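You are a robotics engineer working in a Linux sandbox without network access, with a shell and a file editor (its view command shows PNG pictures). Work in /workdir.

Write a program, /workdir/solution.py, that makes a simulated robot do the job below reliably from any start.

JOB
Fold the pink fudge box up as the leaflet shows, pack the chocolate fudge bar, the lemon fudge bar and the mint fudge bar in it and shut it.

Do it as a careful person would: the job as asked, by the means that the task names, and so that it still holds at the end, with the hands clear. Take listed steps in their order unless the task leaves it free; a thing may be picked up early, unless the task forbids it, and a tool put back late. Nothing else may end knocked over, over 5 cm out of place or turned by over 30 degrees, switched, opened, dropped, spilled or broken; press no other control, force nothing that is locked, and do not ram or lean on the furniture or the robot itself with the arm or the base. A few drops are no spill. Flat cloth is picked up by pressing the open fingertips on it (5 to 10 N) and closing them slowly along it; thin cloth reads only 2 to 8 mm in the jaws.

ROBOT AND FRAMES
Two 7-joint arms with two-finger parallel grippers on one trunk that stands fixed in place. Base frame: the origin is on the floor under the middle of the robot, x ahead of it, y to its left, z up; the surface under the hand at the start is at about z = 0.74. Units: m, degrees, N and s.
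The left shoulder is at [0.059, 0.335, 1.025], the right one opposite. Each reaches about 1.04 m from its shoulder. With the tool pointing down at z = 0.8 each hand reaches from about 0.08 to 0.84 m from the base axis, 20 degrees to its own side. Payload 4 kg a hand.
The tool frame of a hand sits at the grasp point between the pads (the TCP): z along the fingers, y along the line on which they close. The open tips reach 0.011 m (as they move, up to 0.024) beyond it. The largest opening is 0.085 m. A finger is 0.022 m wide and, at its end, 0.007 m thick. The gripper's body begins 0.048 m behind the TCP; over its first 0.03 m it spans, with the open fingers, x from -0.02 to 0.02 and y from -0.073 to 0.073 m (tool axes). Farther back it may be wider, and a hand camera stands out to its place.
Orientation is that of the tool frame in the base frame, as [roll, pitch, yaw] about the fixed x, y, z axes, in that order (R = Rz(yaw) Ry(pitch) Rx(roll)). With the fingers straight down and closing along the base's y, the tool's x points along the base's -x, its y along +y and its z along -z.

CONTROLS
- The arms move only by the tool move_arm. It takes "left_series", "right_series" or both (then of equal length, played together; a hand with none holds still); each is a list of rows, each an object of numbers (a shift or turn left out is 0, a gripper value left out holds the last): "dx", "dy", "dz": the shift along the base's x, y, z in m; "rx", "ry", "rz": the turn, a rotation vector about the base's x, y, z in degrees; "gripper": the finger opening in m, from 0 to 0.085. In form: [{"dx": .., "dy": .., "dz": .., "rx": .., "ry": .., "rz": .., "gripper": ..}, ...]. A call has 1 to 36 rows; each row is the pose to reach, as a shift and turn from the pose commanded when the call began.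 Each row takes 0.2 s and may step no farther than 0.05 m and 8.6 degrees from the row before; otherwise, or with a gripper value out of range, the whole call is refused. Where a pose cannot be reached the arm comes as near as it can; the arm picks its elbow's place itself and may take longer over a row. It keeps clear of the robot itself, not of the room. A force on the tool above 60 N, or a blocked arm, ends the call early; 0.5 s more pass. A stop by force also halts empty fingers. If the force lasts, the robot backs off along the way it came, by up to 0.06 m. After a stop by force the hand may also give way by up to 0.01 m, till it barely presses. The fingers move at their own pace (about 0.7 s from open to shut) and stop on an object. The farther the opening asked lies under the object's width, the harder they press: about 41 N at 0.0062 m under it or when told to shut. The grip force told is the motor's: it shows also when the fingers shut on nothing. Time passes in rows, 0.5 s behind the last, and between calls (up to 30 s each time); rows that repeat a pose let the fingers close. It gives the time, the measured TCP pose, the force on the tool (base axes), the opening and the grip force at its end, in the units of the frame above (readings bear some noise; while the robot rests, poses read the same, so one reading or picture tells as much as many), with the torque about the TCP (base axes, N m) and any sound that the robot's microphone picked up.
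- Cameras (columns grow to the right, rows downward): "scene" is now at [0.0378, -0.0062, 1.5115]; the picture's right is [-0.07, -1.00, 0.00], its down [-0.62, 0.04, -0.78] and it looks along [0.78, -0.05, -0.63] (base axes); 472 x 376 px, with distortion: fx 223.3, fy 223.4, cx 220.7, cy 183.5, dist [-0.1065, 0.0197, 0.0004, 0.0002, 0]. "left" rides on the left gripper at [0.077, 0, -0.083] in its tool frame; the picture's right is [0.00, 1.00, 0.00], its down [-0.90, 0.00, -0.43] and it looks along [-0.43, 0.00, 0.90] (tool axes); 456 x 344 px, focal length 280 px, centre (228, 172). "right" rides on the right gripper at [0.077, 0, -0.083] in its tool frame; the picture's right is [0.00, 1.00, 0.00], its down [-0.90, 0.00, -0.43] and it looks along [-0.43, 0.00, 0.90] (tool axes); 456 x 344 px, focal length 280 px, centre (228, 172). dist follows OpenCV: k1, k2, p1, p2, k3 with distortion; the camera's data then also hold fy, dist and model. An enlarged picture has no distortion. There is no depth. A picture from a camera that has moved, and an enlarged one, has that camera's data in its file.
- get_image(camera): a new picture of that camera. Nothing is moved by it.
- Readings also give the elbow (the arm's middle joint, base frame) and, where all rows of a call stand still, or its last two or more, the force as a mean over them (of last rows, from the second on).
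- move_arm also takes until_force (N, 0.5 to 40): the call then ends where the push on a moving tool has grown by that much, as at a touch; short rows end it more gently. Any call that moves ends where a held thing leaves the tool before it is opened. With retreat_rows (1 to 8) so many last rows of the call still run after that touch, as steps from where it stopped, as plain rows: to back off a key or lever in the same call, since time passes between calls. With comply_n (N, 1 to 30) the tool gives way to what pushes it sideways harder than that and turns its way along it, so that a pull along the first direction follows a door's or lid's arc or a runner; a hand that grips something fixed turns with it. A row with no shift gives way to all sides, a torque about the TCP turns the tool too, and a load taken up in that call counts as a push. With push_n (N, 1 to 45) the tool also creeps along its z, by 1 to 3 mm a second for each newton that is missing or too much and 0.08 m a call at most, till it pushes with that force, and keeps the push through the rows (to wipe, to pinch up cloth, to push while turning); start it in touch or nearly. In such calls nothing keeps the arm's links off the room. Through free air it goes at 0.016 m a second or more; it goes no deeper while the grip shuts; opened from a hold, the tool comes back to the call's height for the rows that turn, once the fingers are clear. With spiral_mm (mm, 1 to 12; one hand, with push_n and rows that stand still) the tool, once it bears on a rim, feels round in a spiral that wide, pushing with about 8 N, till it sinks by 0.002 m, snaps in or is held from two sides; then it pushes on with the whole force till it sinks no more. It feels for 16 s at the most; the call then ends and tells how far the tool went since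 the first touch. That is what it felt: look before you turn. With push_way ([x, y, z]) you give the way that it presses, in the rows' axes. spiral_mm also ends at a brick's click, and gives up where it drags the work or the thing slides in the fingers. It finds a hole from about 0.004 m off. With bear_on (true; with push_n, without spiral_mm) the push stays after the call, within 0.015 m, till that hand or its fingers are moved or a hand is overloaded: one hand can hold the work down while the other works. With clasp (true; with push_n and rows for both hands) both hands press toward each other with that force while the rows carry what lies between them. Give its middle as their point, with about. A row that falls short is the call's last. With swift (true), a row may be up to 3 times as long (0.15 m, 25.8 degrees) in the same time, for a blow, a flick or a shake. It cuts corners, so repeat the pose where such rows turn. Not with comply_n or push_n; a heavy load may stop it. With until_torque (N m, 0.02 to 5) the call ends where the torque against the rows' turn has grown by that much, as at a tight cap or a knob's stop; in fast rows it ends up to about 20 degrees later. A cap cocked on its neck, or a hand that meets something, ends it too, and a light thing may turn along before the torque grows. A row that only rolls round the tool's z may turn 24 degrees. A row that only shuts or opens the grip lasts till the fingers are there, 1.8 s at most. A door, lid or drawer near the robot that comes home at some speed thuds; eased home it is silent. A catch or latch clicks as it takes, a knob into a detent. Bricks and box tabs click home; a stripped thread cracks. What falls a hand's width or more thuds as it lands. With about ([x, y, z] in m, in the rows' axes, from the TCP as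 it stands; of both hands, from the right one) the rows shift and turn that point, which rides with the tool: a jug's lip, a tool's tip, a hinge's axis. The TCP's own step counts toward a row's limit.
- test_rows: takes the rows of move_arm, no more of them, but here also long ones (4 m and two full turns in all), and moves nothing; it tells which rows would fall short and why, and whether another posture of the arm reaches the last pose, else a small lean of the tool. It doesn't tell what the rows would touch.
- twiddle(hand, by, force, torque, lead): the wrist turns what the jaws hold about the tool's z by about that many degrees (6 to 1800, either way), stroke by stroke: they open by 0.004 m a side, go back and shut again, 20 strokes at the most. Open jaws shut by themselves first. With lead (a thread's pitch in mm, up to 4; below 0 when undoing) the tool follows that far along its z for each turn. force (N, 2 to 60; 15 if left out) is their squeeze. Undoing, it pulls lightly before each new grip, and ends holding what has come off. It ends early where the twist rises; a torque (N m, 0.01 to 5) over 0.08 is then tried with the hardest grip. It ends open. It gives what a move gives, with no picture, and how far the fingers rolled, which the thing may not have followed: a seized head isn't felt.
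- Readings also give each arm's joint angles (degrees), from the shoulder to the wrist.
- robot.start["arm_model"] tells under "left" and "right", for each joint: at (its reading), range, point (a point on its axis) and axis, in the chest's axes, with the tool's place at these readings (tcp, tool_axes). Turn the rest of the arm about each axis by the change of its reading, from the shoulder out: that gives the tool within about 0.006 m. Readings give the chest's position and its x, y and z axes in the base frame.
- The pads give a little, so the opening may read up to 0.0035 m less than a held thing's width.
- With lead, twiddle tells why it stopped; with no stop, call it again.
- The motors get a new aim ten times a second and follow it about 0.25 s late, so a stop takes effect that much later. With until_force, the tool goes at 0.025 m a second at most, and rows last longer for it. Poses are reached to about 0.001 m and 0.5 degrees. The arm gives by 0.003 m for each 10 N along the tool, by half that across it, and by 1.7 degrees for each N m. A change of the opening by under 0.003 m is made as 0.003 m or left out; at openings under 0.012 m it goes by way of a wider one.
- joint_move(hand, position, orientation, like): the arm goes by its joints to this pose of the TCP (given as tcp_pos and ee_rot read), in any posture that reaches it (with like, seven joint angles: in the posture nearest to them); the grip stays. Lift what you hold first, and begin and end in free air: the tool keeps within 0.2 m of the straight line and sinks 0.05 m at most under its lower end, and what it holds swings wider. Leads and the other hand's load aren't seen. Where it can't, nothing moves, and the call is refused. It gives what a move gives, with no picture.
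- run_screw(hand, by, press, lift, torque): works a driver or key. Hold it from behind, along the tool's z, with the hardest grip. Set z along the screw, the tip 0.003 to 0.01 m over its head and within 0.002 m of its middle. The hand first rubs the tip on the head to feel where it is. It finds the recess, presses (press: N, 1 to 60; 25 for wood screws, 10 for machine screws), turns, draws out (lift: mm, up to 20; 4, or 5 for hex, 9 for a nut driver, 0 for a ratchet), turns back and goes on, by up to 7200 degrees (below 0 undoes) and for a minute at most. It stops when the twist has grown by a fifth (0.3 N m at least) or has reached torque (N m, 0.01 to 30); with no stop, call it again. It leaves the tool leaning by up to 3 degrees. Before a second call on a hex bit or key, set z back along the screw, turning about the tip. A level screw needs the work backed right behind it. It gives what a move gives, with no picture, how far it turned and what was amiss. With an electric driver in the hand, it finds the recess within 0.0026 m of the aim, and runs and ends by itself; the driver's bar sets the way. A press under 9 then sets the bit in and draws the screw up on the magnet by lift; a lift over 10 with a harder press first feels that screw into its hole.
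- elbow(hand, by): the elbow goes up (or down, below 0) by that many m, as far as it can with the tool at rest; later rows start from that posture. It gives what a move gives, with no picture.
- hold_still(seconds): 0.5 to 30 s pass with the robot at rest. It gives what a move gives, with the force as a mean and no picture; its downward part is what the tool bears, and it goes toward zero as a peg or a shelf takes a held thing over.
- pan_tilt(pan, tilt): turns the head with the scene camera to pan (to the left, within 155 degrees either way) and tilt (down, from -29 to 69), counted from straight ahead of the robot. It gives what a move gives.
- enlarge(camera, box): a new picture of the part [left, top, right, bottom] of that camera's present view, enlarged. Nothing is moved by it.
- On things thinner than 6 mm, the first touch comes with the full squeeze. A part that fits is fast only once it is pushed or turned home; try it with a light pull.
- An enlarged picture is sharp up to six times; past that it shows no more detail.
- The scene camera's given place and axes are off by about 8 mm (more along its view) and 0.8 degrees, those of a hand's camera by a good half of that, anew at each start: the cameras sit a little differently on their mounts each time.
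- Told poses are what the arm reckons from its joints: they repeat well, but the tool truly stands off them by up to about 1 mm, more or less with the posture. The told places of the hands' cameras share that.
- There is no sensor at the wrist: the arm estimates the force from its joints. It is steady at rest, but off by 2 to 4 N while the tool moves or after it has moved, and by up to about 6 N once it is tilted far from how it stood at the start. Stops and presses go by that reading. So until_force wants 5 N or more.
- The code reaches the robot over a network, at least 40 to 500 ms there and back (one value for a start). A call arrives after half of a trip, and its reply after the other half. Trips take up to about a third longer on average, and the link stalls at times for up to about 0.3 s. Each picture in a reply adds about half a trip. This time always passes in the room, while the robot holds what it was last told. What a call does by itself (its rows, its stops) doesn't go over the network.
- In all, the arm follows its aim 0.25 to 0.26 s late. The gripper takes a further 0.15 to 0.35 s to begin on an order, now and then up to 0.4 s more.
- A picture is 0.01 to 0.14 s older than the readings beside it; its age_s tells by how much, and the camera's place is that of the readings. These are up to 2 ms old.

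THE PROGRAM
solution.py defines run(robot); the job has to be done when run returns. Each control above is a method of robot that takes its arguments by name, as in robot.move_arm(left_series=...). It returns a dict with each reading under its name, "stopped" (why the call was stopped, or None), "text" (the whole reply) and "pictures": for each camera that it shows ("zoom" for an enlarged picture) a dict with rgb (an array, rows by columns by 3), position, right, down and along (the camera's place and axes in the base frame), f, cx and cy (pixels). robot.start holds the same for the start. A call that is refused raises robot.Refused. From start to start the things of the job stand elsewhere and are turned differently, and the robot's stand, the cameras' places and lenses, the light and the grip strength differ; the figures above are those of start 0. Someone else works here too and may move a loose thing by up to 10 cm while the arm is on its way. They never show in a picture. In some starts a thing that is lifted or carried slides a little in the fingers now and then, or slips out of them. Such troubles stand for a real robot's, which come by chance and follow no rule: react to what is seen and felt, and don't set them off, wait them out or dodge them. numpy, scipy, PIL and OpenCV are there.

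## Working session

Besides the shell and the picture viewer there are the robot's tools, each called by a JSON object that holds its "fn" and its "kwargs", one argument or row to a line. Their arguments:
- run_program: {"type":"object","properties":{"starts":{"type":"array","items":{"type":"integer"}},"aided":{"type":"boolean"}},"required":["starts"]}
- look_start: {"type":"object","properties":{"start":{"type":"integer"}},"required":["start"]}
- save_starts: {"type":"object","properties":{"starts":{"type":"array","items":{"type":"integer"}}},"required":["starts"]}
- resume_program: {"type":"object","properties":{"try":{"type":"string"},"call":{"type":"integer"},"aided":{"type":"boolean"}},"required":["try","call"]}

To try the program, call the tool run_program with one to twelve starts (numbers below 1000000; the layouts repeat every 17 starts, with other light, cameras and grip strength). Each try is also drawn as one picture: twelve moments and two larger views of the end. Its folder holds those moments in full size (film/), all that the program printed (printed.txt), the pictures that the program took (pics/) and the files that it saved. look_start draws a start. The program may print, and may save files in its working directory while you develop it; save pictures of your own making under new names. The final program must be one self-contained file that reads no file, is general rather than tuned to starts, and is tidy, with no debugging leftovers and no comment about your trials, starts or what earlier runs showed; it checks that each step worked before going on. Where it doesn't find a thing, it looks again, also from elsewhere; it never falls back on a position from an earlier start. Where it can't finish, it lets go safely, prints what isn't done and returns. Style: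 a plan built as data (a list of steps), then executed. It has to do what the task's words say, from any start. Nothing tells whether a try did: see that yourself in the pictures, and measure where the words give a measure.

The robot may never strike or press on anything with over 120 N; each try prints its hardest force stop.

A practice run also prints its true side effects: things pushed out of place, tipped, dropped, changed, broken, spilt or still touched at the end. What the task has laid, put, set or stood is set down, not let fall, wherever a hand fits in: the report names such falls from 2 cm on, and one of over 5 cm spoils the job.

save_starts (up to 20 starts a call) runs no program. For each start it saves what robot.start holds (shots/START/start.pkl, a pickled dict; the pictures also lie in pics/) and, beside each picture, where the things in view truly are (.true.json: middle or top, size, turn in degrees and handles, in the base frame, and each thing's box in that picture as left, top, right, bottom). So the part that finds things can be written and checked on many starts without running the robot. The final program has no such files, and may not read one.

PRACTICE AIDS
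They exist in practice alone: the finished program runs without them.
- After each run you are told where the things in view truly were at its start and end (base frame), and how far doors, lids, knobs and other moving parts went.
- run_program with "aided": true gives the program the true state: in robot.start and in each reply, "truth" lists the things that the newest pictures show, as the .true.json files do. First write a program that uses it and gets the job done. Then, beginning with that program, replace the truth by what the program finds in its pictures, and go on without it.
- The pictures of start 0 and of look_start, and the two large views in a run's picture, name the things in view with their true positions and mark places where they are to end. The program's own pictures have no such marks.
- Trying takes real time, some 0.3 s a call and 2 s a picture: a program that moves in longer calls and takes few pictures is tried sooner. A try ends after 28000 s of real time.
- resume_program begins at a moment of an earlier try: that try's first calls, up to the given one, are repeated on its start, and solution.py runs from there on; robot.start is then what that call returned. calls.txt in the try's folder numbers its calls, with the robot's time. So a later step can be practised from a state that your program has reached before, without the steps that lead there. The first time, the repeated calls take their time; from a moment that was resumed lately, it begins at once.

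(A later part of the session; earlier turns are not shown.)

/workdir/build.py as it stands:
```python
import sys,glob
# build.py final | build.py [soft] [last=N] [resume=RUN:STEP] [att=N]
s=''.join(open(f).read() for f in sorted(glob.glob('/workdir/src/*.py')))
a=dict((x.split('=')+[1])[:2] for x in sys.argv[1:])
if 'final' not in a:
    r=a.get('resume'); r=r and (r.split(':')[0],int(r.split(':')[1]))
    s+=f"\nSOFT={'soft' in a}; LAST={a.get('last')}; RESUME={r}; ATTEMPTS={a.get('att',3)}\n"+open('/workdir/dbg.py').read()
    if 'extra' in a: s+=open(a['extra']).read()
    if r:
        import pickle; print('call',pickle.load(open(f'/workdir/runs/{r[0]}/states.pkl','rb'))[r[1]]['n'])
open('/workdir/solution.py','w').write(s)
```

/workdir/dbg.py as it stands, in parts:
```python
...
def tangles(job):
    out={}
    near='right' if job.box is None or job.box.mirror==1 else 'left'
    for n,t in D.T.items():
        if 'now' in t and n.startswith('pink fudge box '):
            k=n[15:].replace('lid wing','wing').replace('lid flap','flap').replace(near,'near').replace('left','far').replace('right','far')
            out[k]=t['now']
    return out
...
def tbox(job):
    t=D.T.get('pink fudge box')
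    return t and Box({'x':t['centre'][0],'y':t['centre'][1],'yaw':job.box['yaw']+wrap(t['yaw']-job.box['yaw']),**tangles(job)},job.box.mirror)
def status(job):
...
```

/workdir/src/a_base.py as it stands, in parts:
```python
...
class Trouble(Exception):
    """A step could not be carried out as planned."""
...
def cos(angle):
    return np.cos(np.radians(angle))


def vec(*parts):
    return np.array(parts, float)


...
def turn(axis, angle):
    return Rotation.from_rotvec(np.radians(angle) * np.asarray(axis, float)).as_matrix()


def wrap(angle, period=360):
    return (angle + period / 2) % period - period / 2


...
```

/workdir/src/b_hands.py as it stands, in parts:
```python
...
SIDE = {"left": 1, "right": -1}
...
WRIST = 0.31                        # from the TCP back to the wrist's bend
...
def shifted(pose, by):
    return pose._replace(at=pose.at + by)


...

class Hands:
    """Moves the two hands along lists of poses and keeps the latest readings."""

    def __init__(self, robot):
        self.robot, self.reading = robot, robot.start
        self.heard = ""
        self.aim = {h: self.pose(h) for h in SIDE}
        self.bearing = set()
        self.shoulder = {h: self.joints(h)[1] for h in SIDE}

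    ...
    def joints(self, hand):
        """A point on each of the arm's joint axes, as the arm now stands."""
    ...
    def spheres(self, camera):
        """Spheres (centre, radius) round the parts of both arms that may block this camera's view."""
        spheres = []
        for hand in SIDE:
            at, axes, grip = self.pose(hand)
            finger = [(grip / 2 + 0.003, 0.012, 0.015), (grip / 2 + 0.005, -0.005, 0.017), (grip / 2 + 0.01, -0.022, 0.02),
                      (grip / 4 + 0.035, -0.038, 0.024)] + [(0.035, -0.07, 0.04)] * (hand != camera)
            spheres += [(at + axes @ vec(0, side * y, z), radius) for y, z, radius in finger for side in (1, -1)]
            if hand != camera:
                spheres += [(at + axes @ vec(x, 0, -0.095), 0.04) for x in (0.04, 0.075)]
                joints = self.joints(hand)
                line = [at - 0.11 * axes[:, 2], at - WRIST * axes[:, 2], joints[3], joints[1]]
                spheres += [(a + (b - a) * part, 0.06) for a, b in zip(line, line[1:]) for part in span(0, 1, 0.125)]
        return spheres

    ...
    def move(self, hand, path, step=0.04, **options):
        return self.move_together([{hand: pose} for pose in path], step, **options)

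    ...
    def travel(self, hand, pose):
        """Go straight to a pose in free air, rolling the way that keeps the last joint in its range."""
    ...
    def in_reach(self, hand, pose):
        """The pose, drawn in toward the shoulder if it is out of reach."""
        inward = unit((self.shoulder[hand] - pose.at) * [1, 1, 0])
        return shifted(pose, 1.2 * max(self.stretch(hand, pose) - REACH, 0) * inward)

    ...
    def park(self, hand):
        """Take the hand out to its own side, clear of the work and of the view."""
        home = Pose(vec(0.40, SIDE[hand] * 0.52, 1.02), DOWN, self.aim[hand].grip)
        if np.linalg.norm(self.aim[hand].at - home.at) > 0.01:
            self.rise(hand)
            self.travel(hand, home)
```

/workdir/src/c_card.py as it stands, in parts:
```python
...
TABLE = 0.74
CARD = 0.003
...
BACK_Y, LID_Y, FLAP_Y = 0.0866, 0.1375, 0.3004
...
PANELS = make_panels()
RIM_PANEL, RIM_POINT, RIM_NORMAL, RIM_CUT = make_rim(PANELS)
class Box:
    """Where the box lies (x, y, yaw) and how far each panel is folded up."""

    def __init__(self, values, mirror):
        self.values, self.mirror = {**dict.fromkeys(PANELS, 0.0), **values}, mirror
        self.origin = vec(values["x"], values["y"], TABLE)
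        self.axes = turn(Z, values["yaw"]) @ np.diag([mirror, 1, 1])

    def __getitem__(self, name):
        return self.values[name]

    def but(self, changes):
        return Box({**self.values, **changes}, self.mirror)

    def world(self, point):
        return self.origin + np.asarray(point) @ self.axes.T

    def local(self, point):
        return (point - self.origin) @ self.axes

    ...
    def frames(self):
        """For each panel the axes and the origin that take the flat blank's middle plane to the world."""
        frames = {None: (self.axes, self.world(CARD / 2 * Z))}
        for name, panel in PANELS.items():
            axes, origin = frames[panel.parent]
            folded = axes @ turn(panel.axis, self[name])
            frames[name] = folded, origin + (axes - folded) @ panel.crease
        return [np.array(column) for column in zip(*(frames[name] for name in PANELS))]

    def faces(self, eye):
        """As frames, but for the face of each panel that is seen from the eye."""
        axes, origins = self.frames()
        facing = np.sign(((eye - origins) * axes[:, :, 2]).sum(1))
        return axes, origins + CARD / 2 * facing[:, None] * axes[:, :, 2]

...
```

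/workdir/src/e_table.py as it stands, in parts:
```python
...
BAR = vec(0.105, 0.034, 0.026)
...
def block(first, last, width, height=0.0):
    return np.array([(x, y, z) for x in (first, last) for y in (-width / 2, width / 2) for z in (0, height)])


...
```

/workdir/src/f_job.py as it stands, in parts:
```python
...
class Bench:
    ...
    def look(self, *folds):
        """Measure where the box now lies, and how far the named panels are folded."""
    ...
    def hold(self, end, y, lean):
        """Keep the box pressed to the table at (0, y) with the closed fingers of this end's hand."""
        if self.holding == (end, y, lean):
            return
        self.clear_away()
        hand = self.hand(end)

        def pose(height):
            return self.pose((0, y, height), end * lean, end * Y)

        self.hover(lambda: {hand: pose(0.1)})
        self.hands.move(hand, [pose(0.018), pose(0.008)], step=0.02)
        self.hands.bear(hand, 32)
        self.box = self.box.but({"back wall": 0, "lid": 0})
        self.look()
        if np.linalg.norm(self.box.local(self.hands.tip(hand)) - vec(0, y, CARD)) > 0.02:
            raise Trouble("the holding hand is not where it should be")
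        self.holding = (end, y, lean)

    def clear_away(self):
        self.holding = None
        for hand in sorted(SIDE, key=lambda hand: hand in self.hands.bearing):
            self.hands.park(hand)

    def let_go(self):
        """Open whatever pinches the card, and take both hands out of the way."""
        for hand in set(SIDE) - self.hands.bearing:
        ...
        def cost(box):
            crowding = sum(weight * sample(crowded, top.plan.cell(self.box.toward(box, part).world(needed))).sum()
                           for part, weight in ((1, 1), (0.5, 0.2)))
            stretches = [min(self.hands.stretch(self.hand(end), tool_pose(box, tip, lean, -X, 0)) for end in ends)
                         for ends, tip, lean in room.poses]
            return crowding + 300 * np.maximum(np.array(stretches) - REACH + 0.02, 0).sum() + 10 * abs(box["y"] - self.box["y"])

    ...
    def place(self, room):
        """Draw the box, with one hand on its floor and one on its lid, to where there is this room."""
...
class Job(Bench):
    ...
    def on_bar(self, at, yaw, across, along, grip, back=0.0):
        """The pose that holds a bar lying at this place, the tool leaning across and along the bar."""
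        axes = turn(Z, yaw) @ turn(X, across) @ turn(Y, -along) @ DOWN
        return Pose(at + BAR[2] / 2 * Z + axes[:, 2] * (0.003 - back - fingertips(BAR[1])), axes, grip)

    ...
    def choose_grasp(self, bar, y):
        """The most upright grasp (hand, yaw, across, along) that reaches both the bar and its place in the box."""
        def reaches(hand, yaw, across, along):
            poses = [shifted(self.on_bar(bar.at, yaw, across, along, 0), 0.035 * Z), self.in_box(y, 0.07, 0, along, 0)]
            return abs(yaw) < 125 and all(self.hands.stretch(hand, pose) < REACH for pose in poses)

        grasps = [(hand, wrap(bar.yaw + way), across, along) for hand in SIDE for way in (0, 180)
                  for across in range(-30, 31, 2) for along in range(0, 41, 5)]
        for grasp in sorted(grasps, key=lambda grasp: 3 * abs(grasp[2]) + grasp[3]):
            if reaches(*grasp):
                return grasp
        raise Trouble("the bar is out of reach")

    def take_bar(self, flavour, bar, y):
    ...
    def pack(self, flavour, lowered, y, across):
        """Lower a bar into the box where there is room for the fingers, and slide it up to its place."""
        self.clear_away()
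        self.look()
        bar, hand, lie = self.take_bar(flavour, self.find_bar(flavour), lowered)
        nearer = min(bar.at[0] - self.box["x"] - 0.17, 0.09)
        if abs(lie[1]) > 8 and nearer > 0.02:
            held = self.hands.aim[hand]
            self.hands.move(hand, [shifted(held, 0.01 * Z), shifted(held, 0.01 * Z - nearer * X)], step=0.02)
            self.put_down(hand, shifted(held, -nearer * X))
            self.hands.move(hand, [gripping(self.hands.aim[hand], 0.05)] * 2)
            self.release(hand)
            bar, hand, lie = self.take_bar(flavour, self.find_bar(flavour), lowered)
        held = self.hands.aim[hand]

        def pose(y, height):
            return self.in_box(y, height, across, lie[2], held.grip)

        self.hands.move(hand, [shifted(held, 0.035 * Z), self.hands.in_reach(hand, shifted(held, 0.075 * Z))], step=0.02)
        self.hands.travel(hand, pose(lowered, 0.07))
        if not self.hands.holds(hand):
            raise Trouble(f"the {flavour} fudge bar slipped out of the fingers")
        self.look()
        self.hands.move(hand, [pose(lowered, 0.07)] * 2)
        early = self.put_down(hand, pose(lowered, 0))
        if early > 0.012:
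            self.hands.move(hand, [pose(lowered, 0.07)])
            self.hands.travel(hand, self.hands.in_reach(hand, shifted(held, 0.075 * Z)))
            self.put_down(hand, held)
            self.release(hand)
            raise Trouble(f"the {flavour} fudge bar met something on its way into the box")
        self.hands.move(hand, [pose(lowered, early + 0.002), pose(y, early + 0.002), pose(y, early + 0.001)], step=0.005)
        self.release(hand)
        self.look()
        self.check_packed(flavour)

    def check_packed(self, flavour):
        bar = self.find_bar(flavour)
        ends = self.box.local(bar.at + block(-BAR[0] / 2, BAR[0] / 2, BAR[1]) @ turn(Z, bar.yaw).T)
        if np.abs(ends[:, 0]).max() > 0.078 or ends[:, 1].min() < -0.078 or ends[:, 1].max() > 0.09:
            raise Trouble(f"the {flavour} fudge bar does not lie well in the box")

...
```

View /workdir/v/m.png

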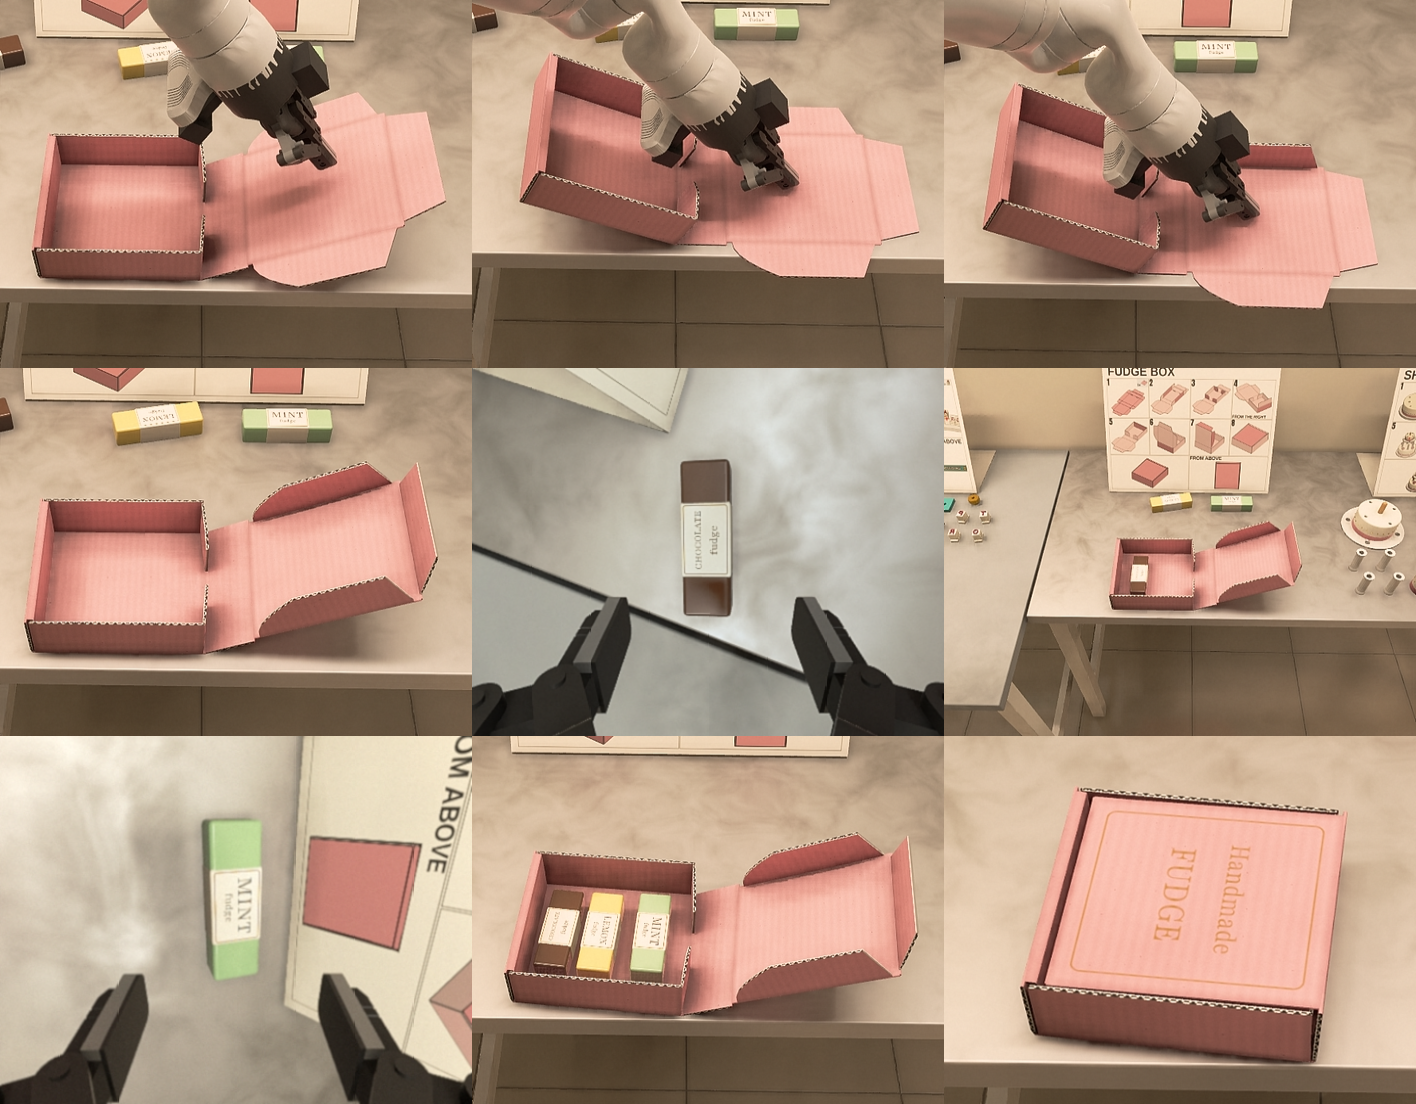

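```bash
cd /workdir; python3 - <<'E'
s=open('src/c_card.py').read()
s=s.replace('''    """Where the box lies (x, y, yaw) and how far each panel is folded up."""

    def __init__(self, values, mirror):
        self.values, self.mirror = {**dict.fromkeys(PANELS, 0.0), **values}, mirror
''','''    """Where the box lies (x, y, yaw), how far each panel is folded up, and whether the tray is tipped up
    because the back wall is held flat."""

    def __init__(self, values, mirror):
        self.values, self.mirror = {**dict.fromkeys(PANELS, 0.0), "tipped": False, **values}, mirror
''')
s=s.replace('''        frames = {None: (self.axes, self.world(CARD / 2 * Z))}
''','''        tray = self.axes @ turn(X, -self["back wall"] * self["tipped"])
        frames = {None: (tray, self.world(CARD / 2 * Z) + (self.axes - tray) @ (BACK_Y * Y))}
''')
s=s.replace('''    def faces(self, eye):''','''    def edges(self):
        """Points along the edges of all panels."""
        axes, origins = self.frames()
        return origins[RIM_PANEL] + np.einsum("nij,nj->ni", axes[RIM_PANEL], RIM_POINT)

    def faces(self, eye):''')
open('src/c_card.py','w').write(s)

s=open('src/b_hands.py').read()
s=s.replace('''class Hands:
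''','''def finger_spheres(pose):
    """Spheres (centre, radius) round both fingers and their links."""
    at, axes, grip = pose
    finger = [(grip / 2 + 0.003, 0.012, 0.015), (grip / 2 + 0.005, -0.005, 0.017), (grip / 2 + 0.01, -0.022, 0.02),
              (grip / 4 + 0.035, -0.038, 0.024)]
    return [(at + axes @ vec(0, side * y, z), radius) for y, z, radius in finger for side in (1, -1)]


def body_spheres(pose):
    """Spheres round the gripper's body and its camera."""
    places = (0, 0.035, -0.07), (0, -0.035, -0.07), (0.04, 0, -0.095), (0.075, 0, -0.095)
    return [(pose.at + pose.axes @ place, 0.04) for place in places]


class Hands:
''')
a=s.index("            at, axes, grip = self.pose(hand)\n            finger = ")
b=s.index("                spheres += [(a + (b - a) * part")
s=s[:a]+'''            pose, joints = self.pose(hand), self.joints(hand)
            spheres += finger_spheres(pose)
            if hand != camera:
                line = [pose.at - back * pose.axes[:, 2] for back in (0.11, WRIST)] + [joints[3], joints[1]]
                spheres += body_spheres(pose)
'''+s[b:]
open('src/b_hands.py','w').write(s)

s=open('src/f_job.py').read()
s=s.replace('''        self.box = self.box.but({"back wall": 0, "lid": 0})
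        self.look()
''','''        self.box = self.box.but({"tipped": y > LID_Y})
        self.look(*["back wall"] * self.box["tipped"])
''')
s=s.replace('''            self.hands.park(hand)

    def let_go''','''            self.hands.park(hand)
        self.box = self.box and self.box.but({"tipped": False})

    def let_go''')
s=s.replace('''        grasps = [(hand, wrap(bar.yaw + way), across, along) for hand in SIDE for way in (0, 180)
                  for across in range(-30, 31, 2) for along in range(0, 41, 5)]
        for grasp in sorted(grasps, key=lambda grasp: 3 * abs(grasp[2]) + grasp[3]):
            if reaches(*grasp):
                return grasp
        raise Trouble("the bar is out of reach")
''','''        def cost(grasp):
            _, yaw, across, along = grasp
            poses = [self.on_bar(bar.at, yaw, across, along, 0.058, back) for back in (0, 0.045, 0.09)]
            gap = min(np.linalg.norm(card - centre, axis=1).min() - radius
                      for pose in poses for centre, radius in finger_spheres(pose) + body_spheres(pose))
            return 3 * abs(across) + along + 5000 * max(0.008 - gap, 0)

        card = self.box.edges()
        grasps = [(hand, wrap(bar.yaw + way), across, along) for hand in SIDE for way in (0, 180)
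                  for across in range(-30, 31, 3) for along in range(0, 41, 5)]
        grasps = [grasp for grasp in grasps if reaches(*grasp)]
        if not grasps:
            raise Trouble("the bar is out of reach")
        return min(grasps, key=cost)
''')
s=s.replace('"""The most upright grasp (hand, yaw, across, along) that reaches both the bar and its place in the box."""','"""The most upright grasp (hand, yaw, across, along), clear of the card, that reaches the bar and its place."""')
s=s.replace('''bar.at[0] - self.box["x"] - 0.17, 0.09)''','''bar.at[0] - self.box["x"] - 0.19, 0.09)''')
s=s.replace('''        self.hands.move(hand, [shifted(held, 0.035 * Z), self.hands.in_reach(hand, shifted(held, 0.075 * Z))], step=0.02)
        self.hands.travel(hand, pose(lowered, 0.07))
''','''        card, way = self.box.edges(), np.linspace(bar.at, self.box.world(lowered * Y), 20)
        passed = np.linalg.norm((card[:, None] - way)[..., :2], axis=-1).min(1) < 0.095
        high = card[passed, 2].max() - TABLE + 0.018
        lifted = self.hands.in_reach(hand, shifted(held, high * Z))
        self.hands.move(hand, [shifted(held, 0.035 * Z), lifted], step=0.02)
        self.hands.travel(hand, self.hands.in_reach(hand, pose(lowered, high)))
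''')
s=s.replace('''            self.hands.move(hand, [pose(lowered, 0.07)])
            self.hands.travel(hand, self.hands.in_reach(hand, shifted(held, 0.075 * Z)))
''','''            self.hands.move(hand, [self.hands.in_reach(hand, pose(lowered, high))])
            self.hands.travel(hand, lifted)
''')
s=s.replace('''        ends = self.box.local(bar.at + block(-BAR[0] / 2, BAR[0] / 2, BAR[1]) @ turn(Z, bar.yaw).T)
        if np.abs(ends[:, 0]).max() > 0.078 or ends[:, 1].min() < -0.078 or ends[:, 1].max() > 0.09:
''','''        x, y, _ = self.box.local(bar.at)
        if abs(x + 0.01) > 0.035 or abs(y) > 0.065 or abs(wrap(bar.yaw - self.box["yaw"], 180)) > 20:
''')
open('src/f_job.py','w').write(s)
s=open('dbg.py').read()
s=s.replace('''    return t and Box({'x':t['centre'][0],'y':t['centre'][1],'yaw':job.box['yaw']+wrap(t['yaw']-job.box['yaw']),**tangles(job)},job.box.mirror)''','''    if not t: return None
    ta=tangles(job); c=vec(*t['centre'])-job.box['tipped']*job.box.axes[:,1]*BACK_Y*(1-cos(ta.get('back wall',25)))
    return Box({'x':c[0],'y':c[1],'yaw':job.box['yaw']+wrap(t['yaw']-job.box['yaw']),'tipped':job.box['tipped'],**ta},job.box.mirror)''')
open('dbg.py','w').write(s)
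E
python3 build.py att=2
```

```text
(no output)
```

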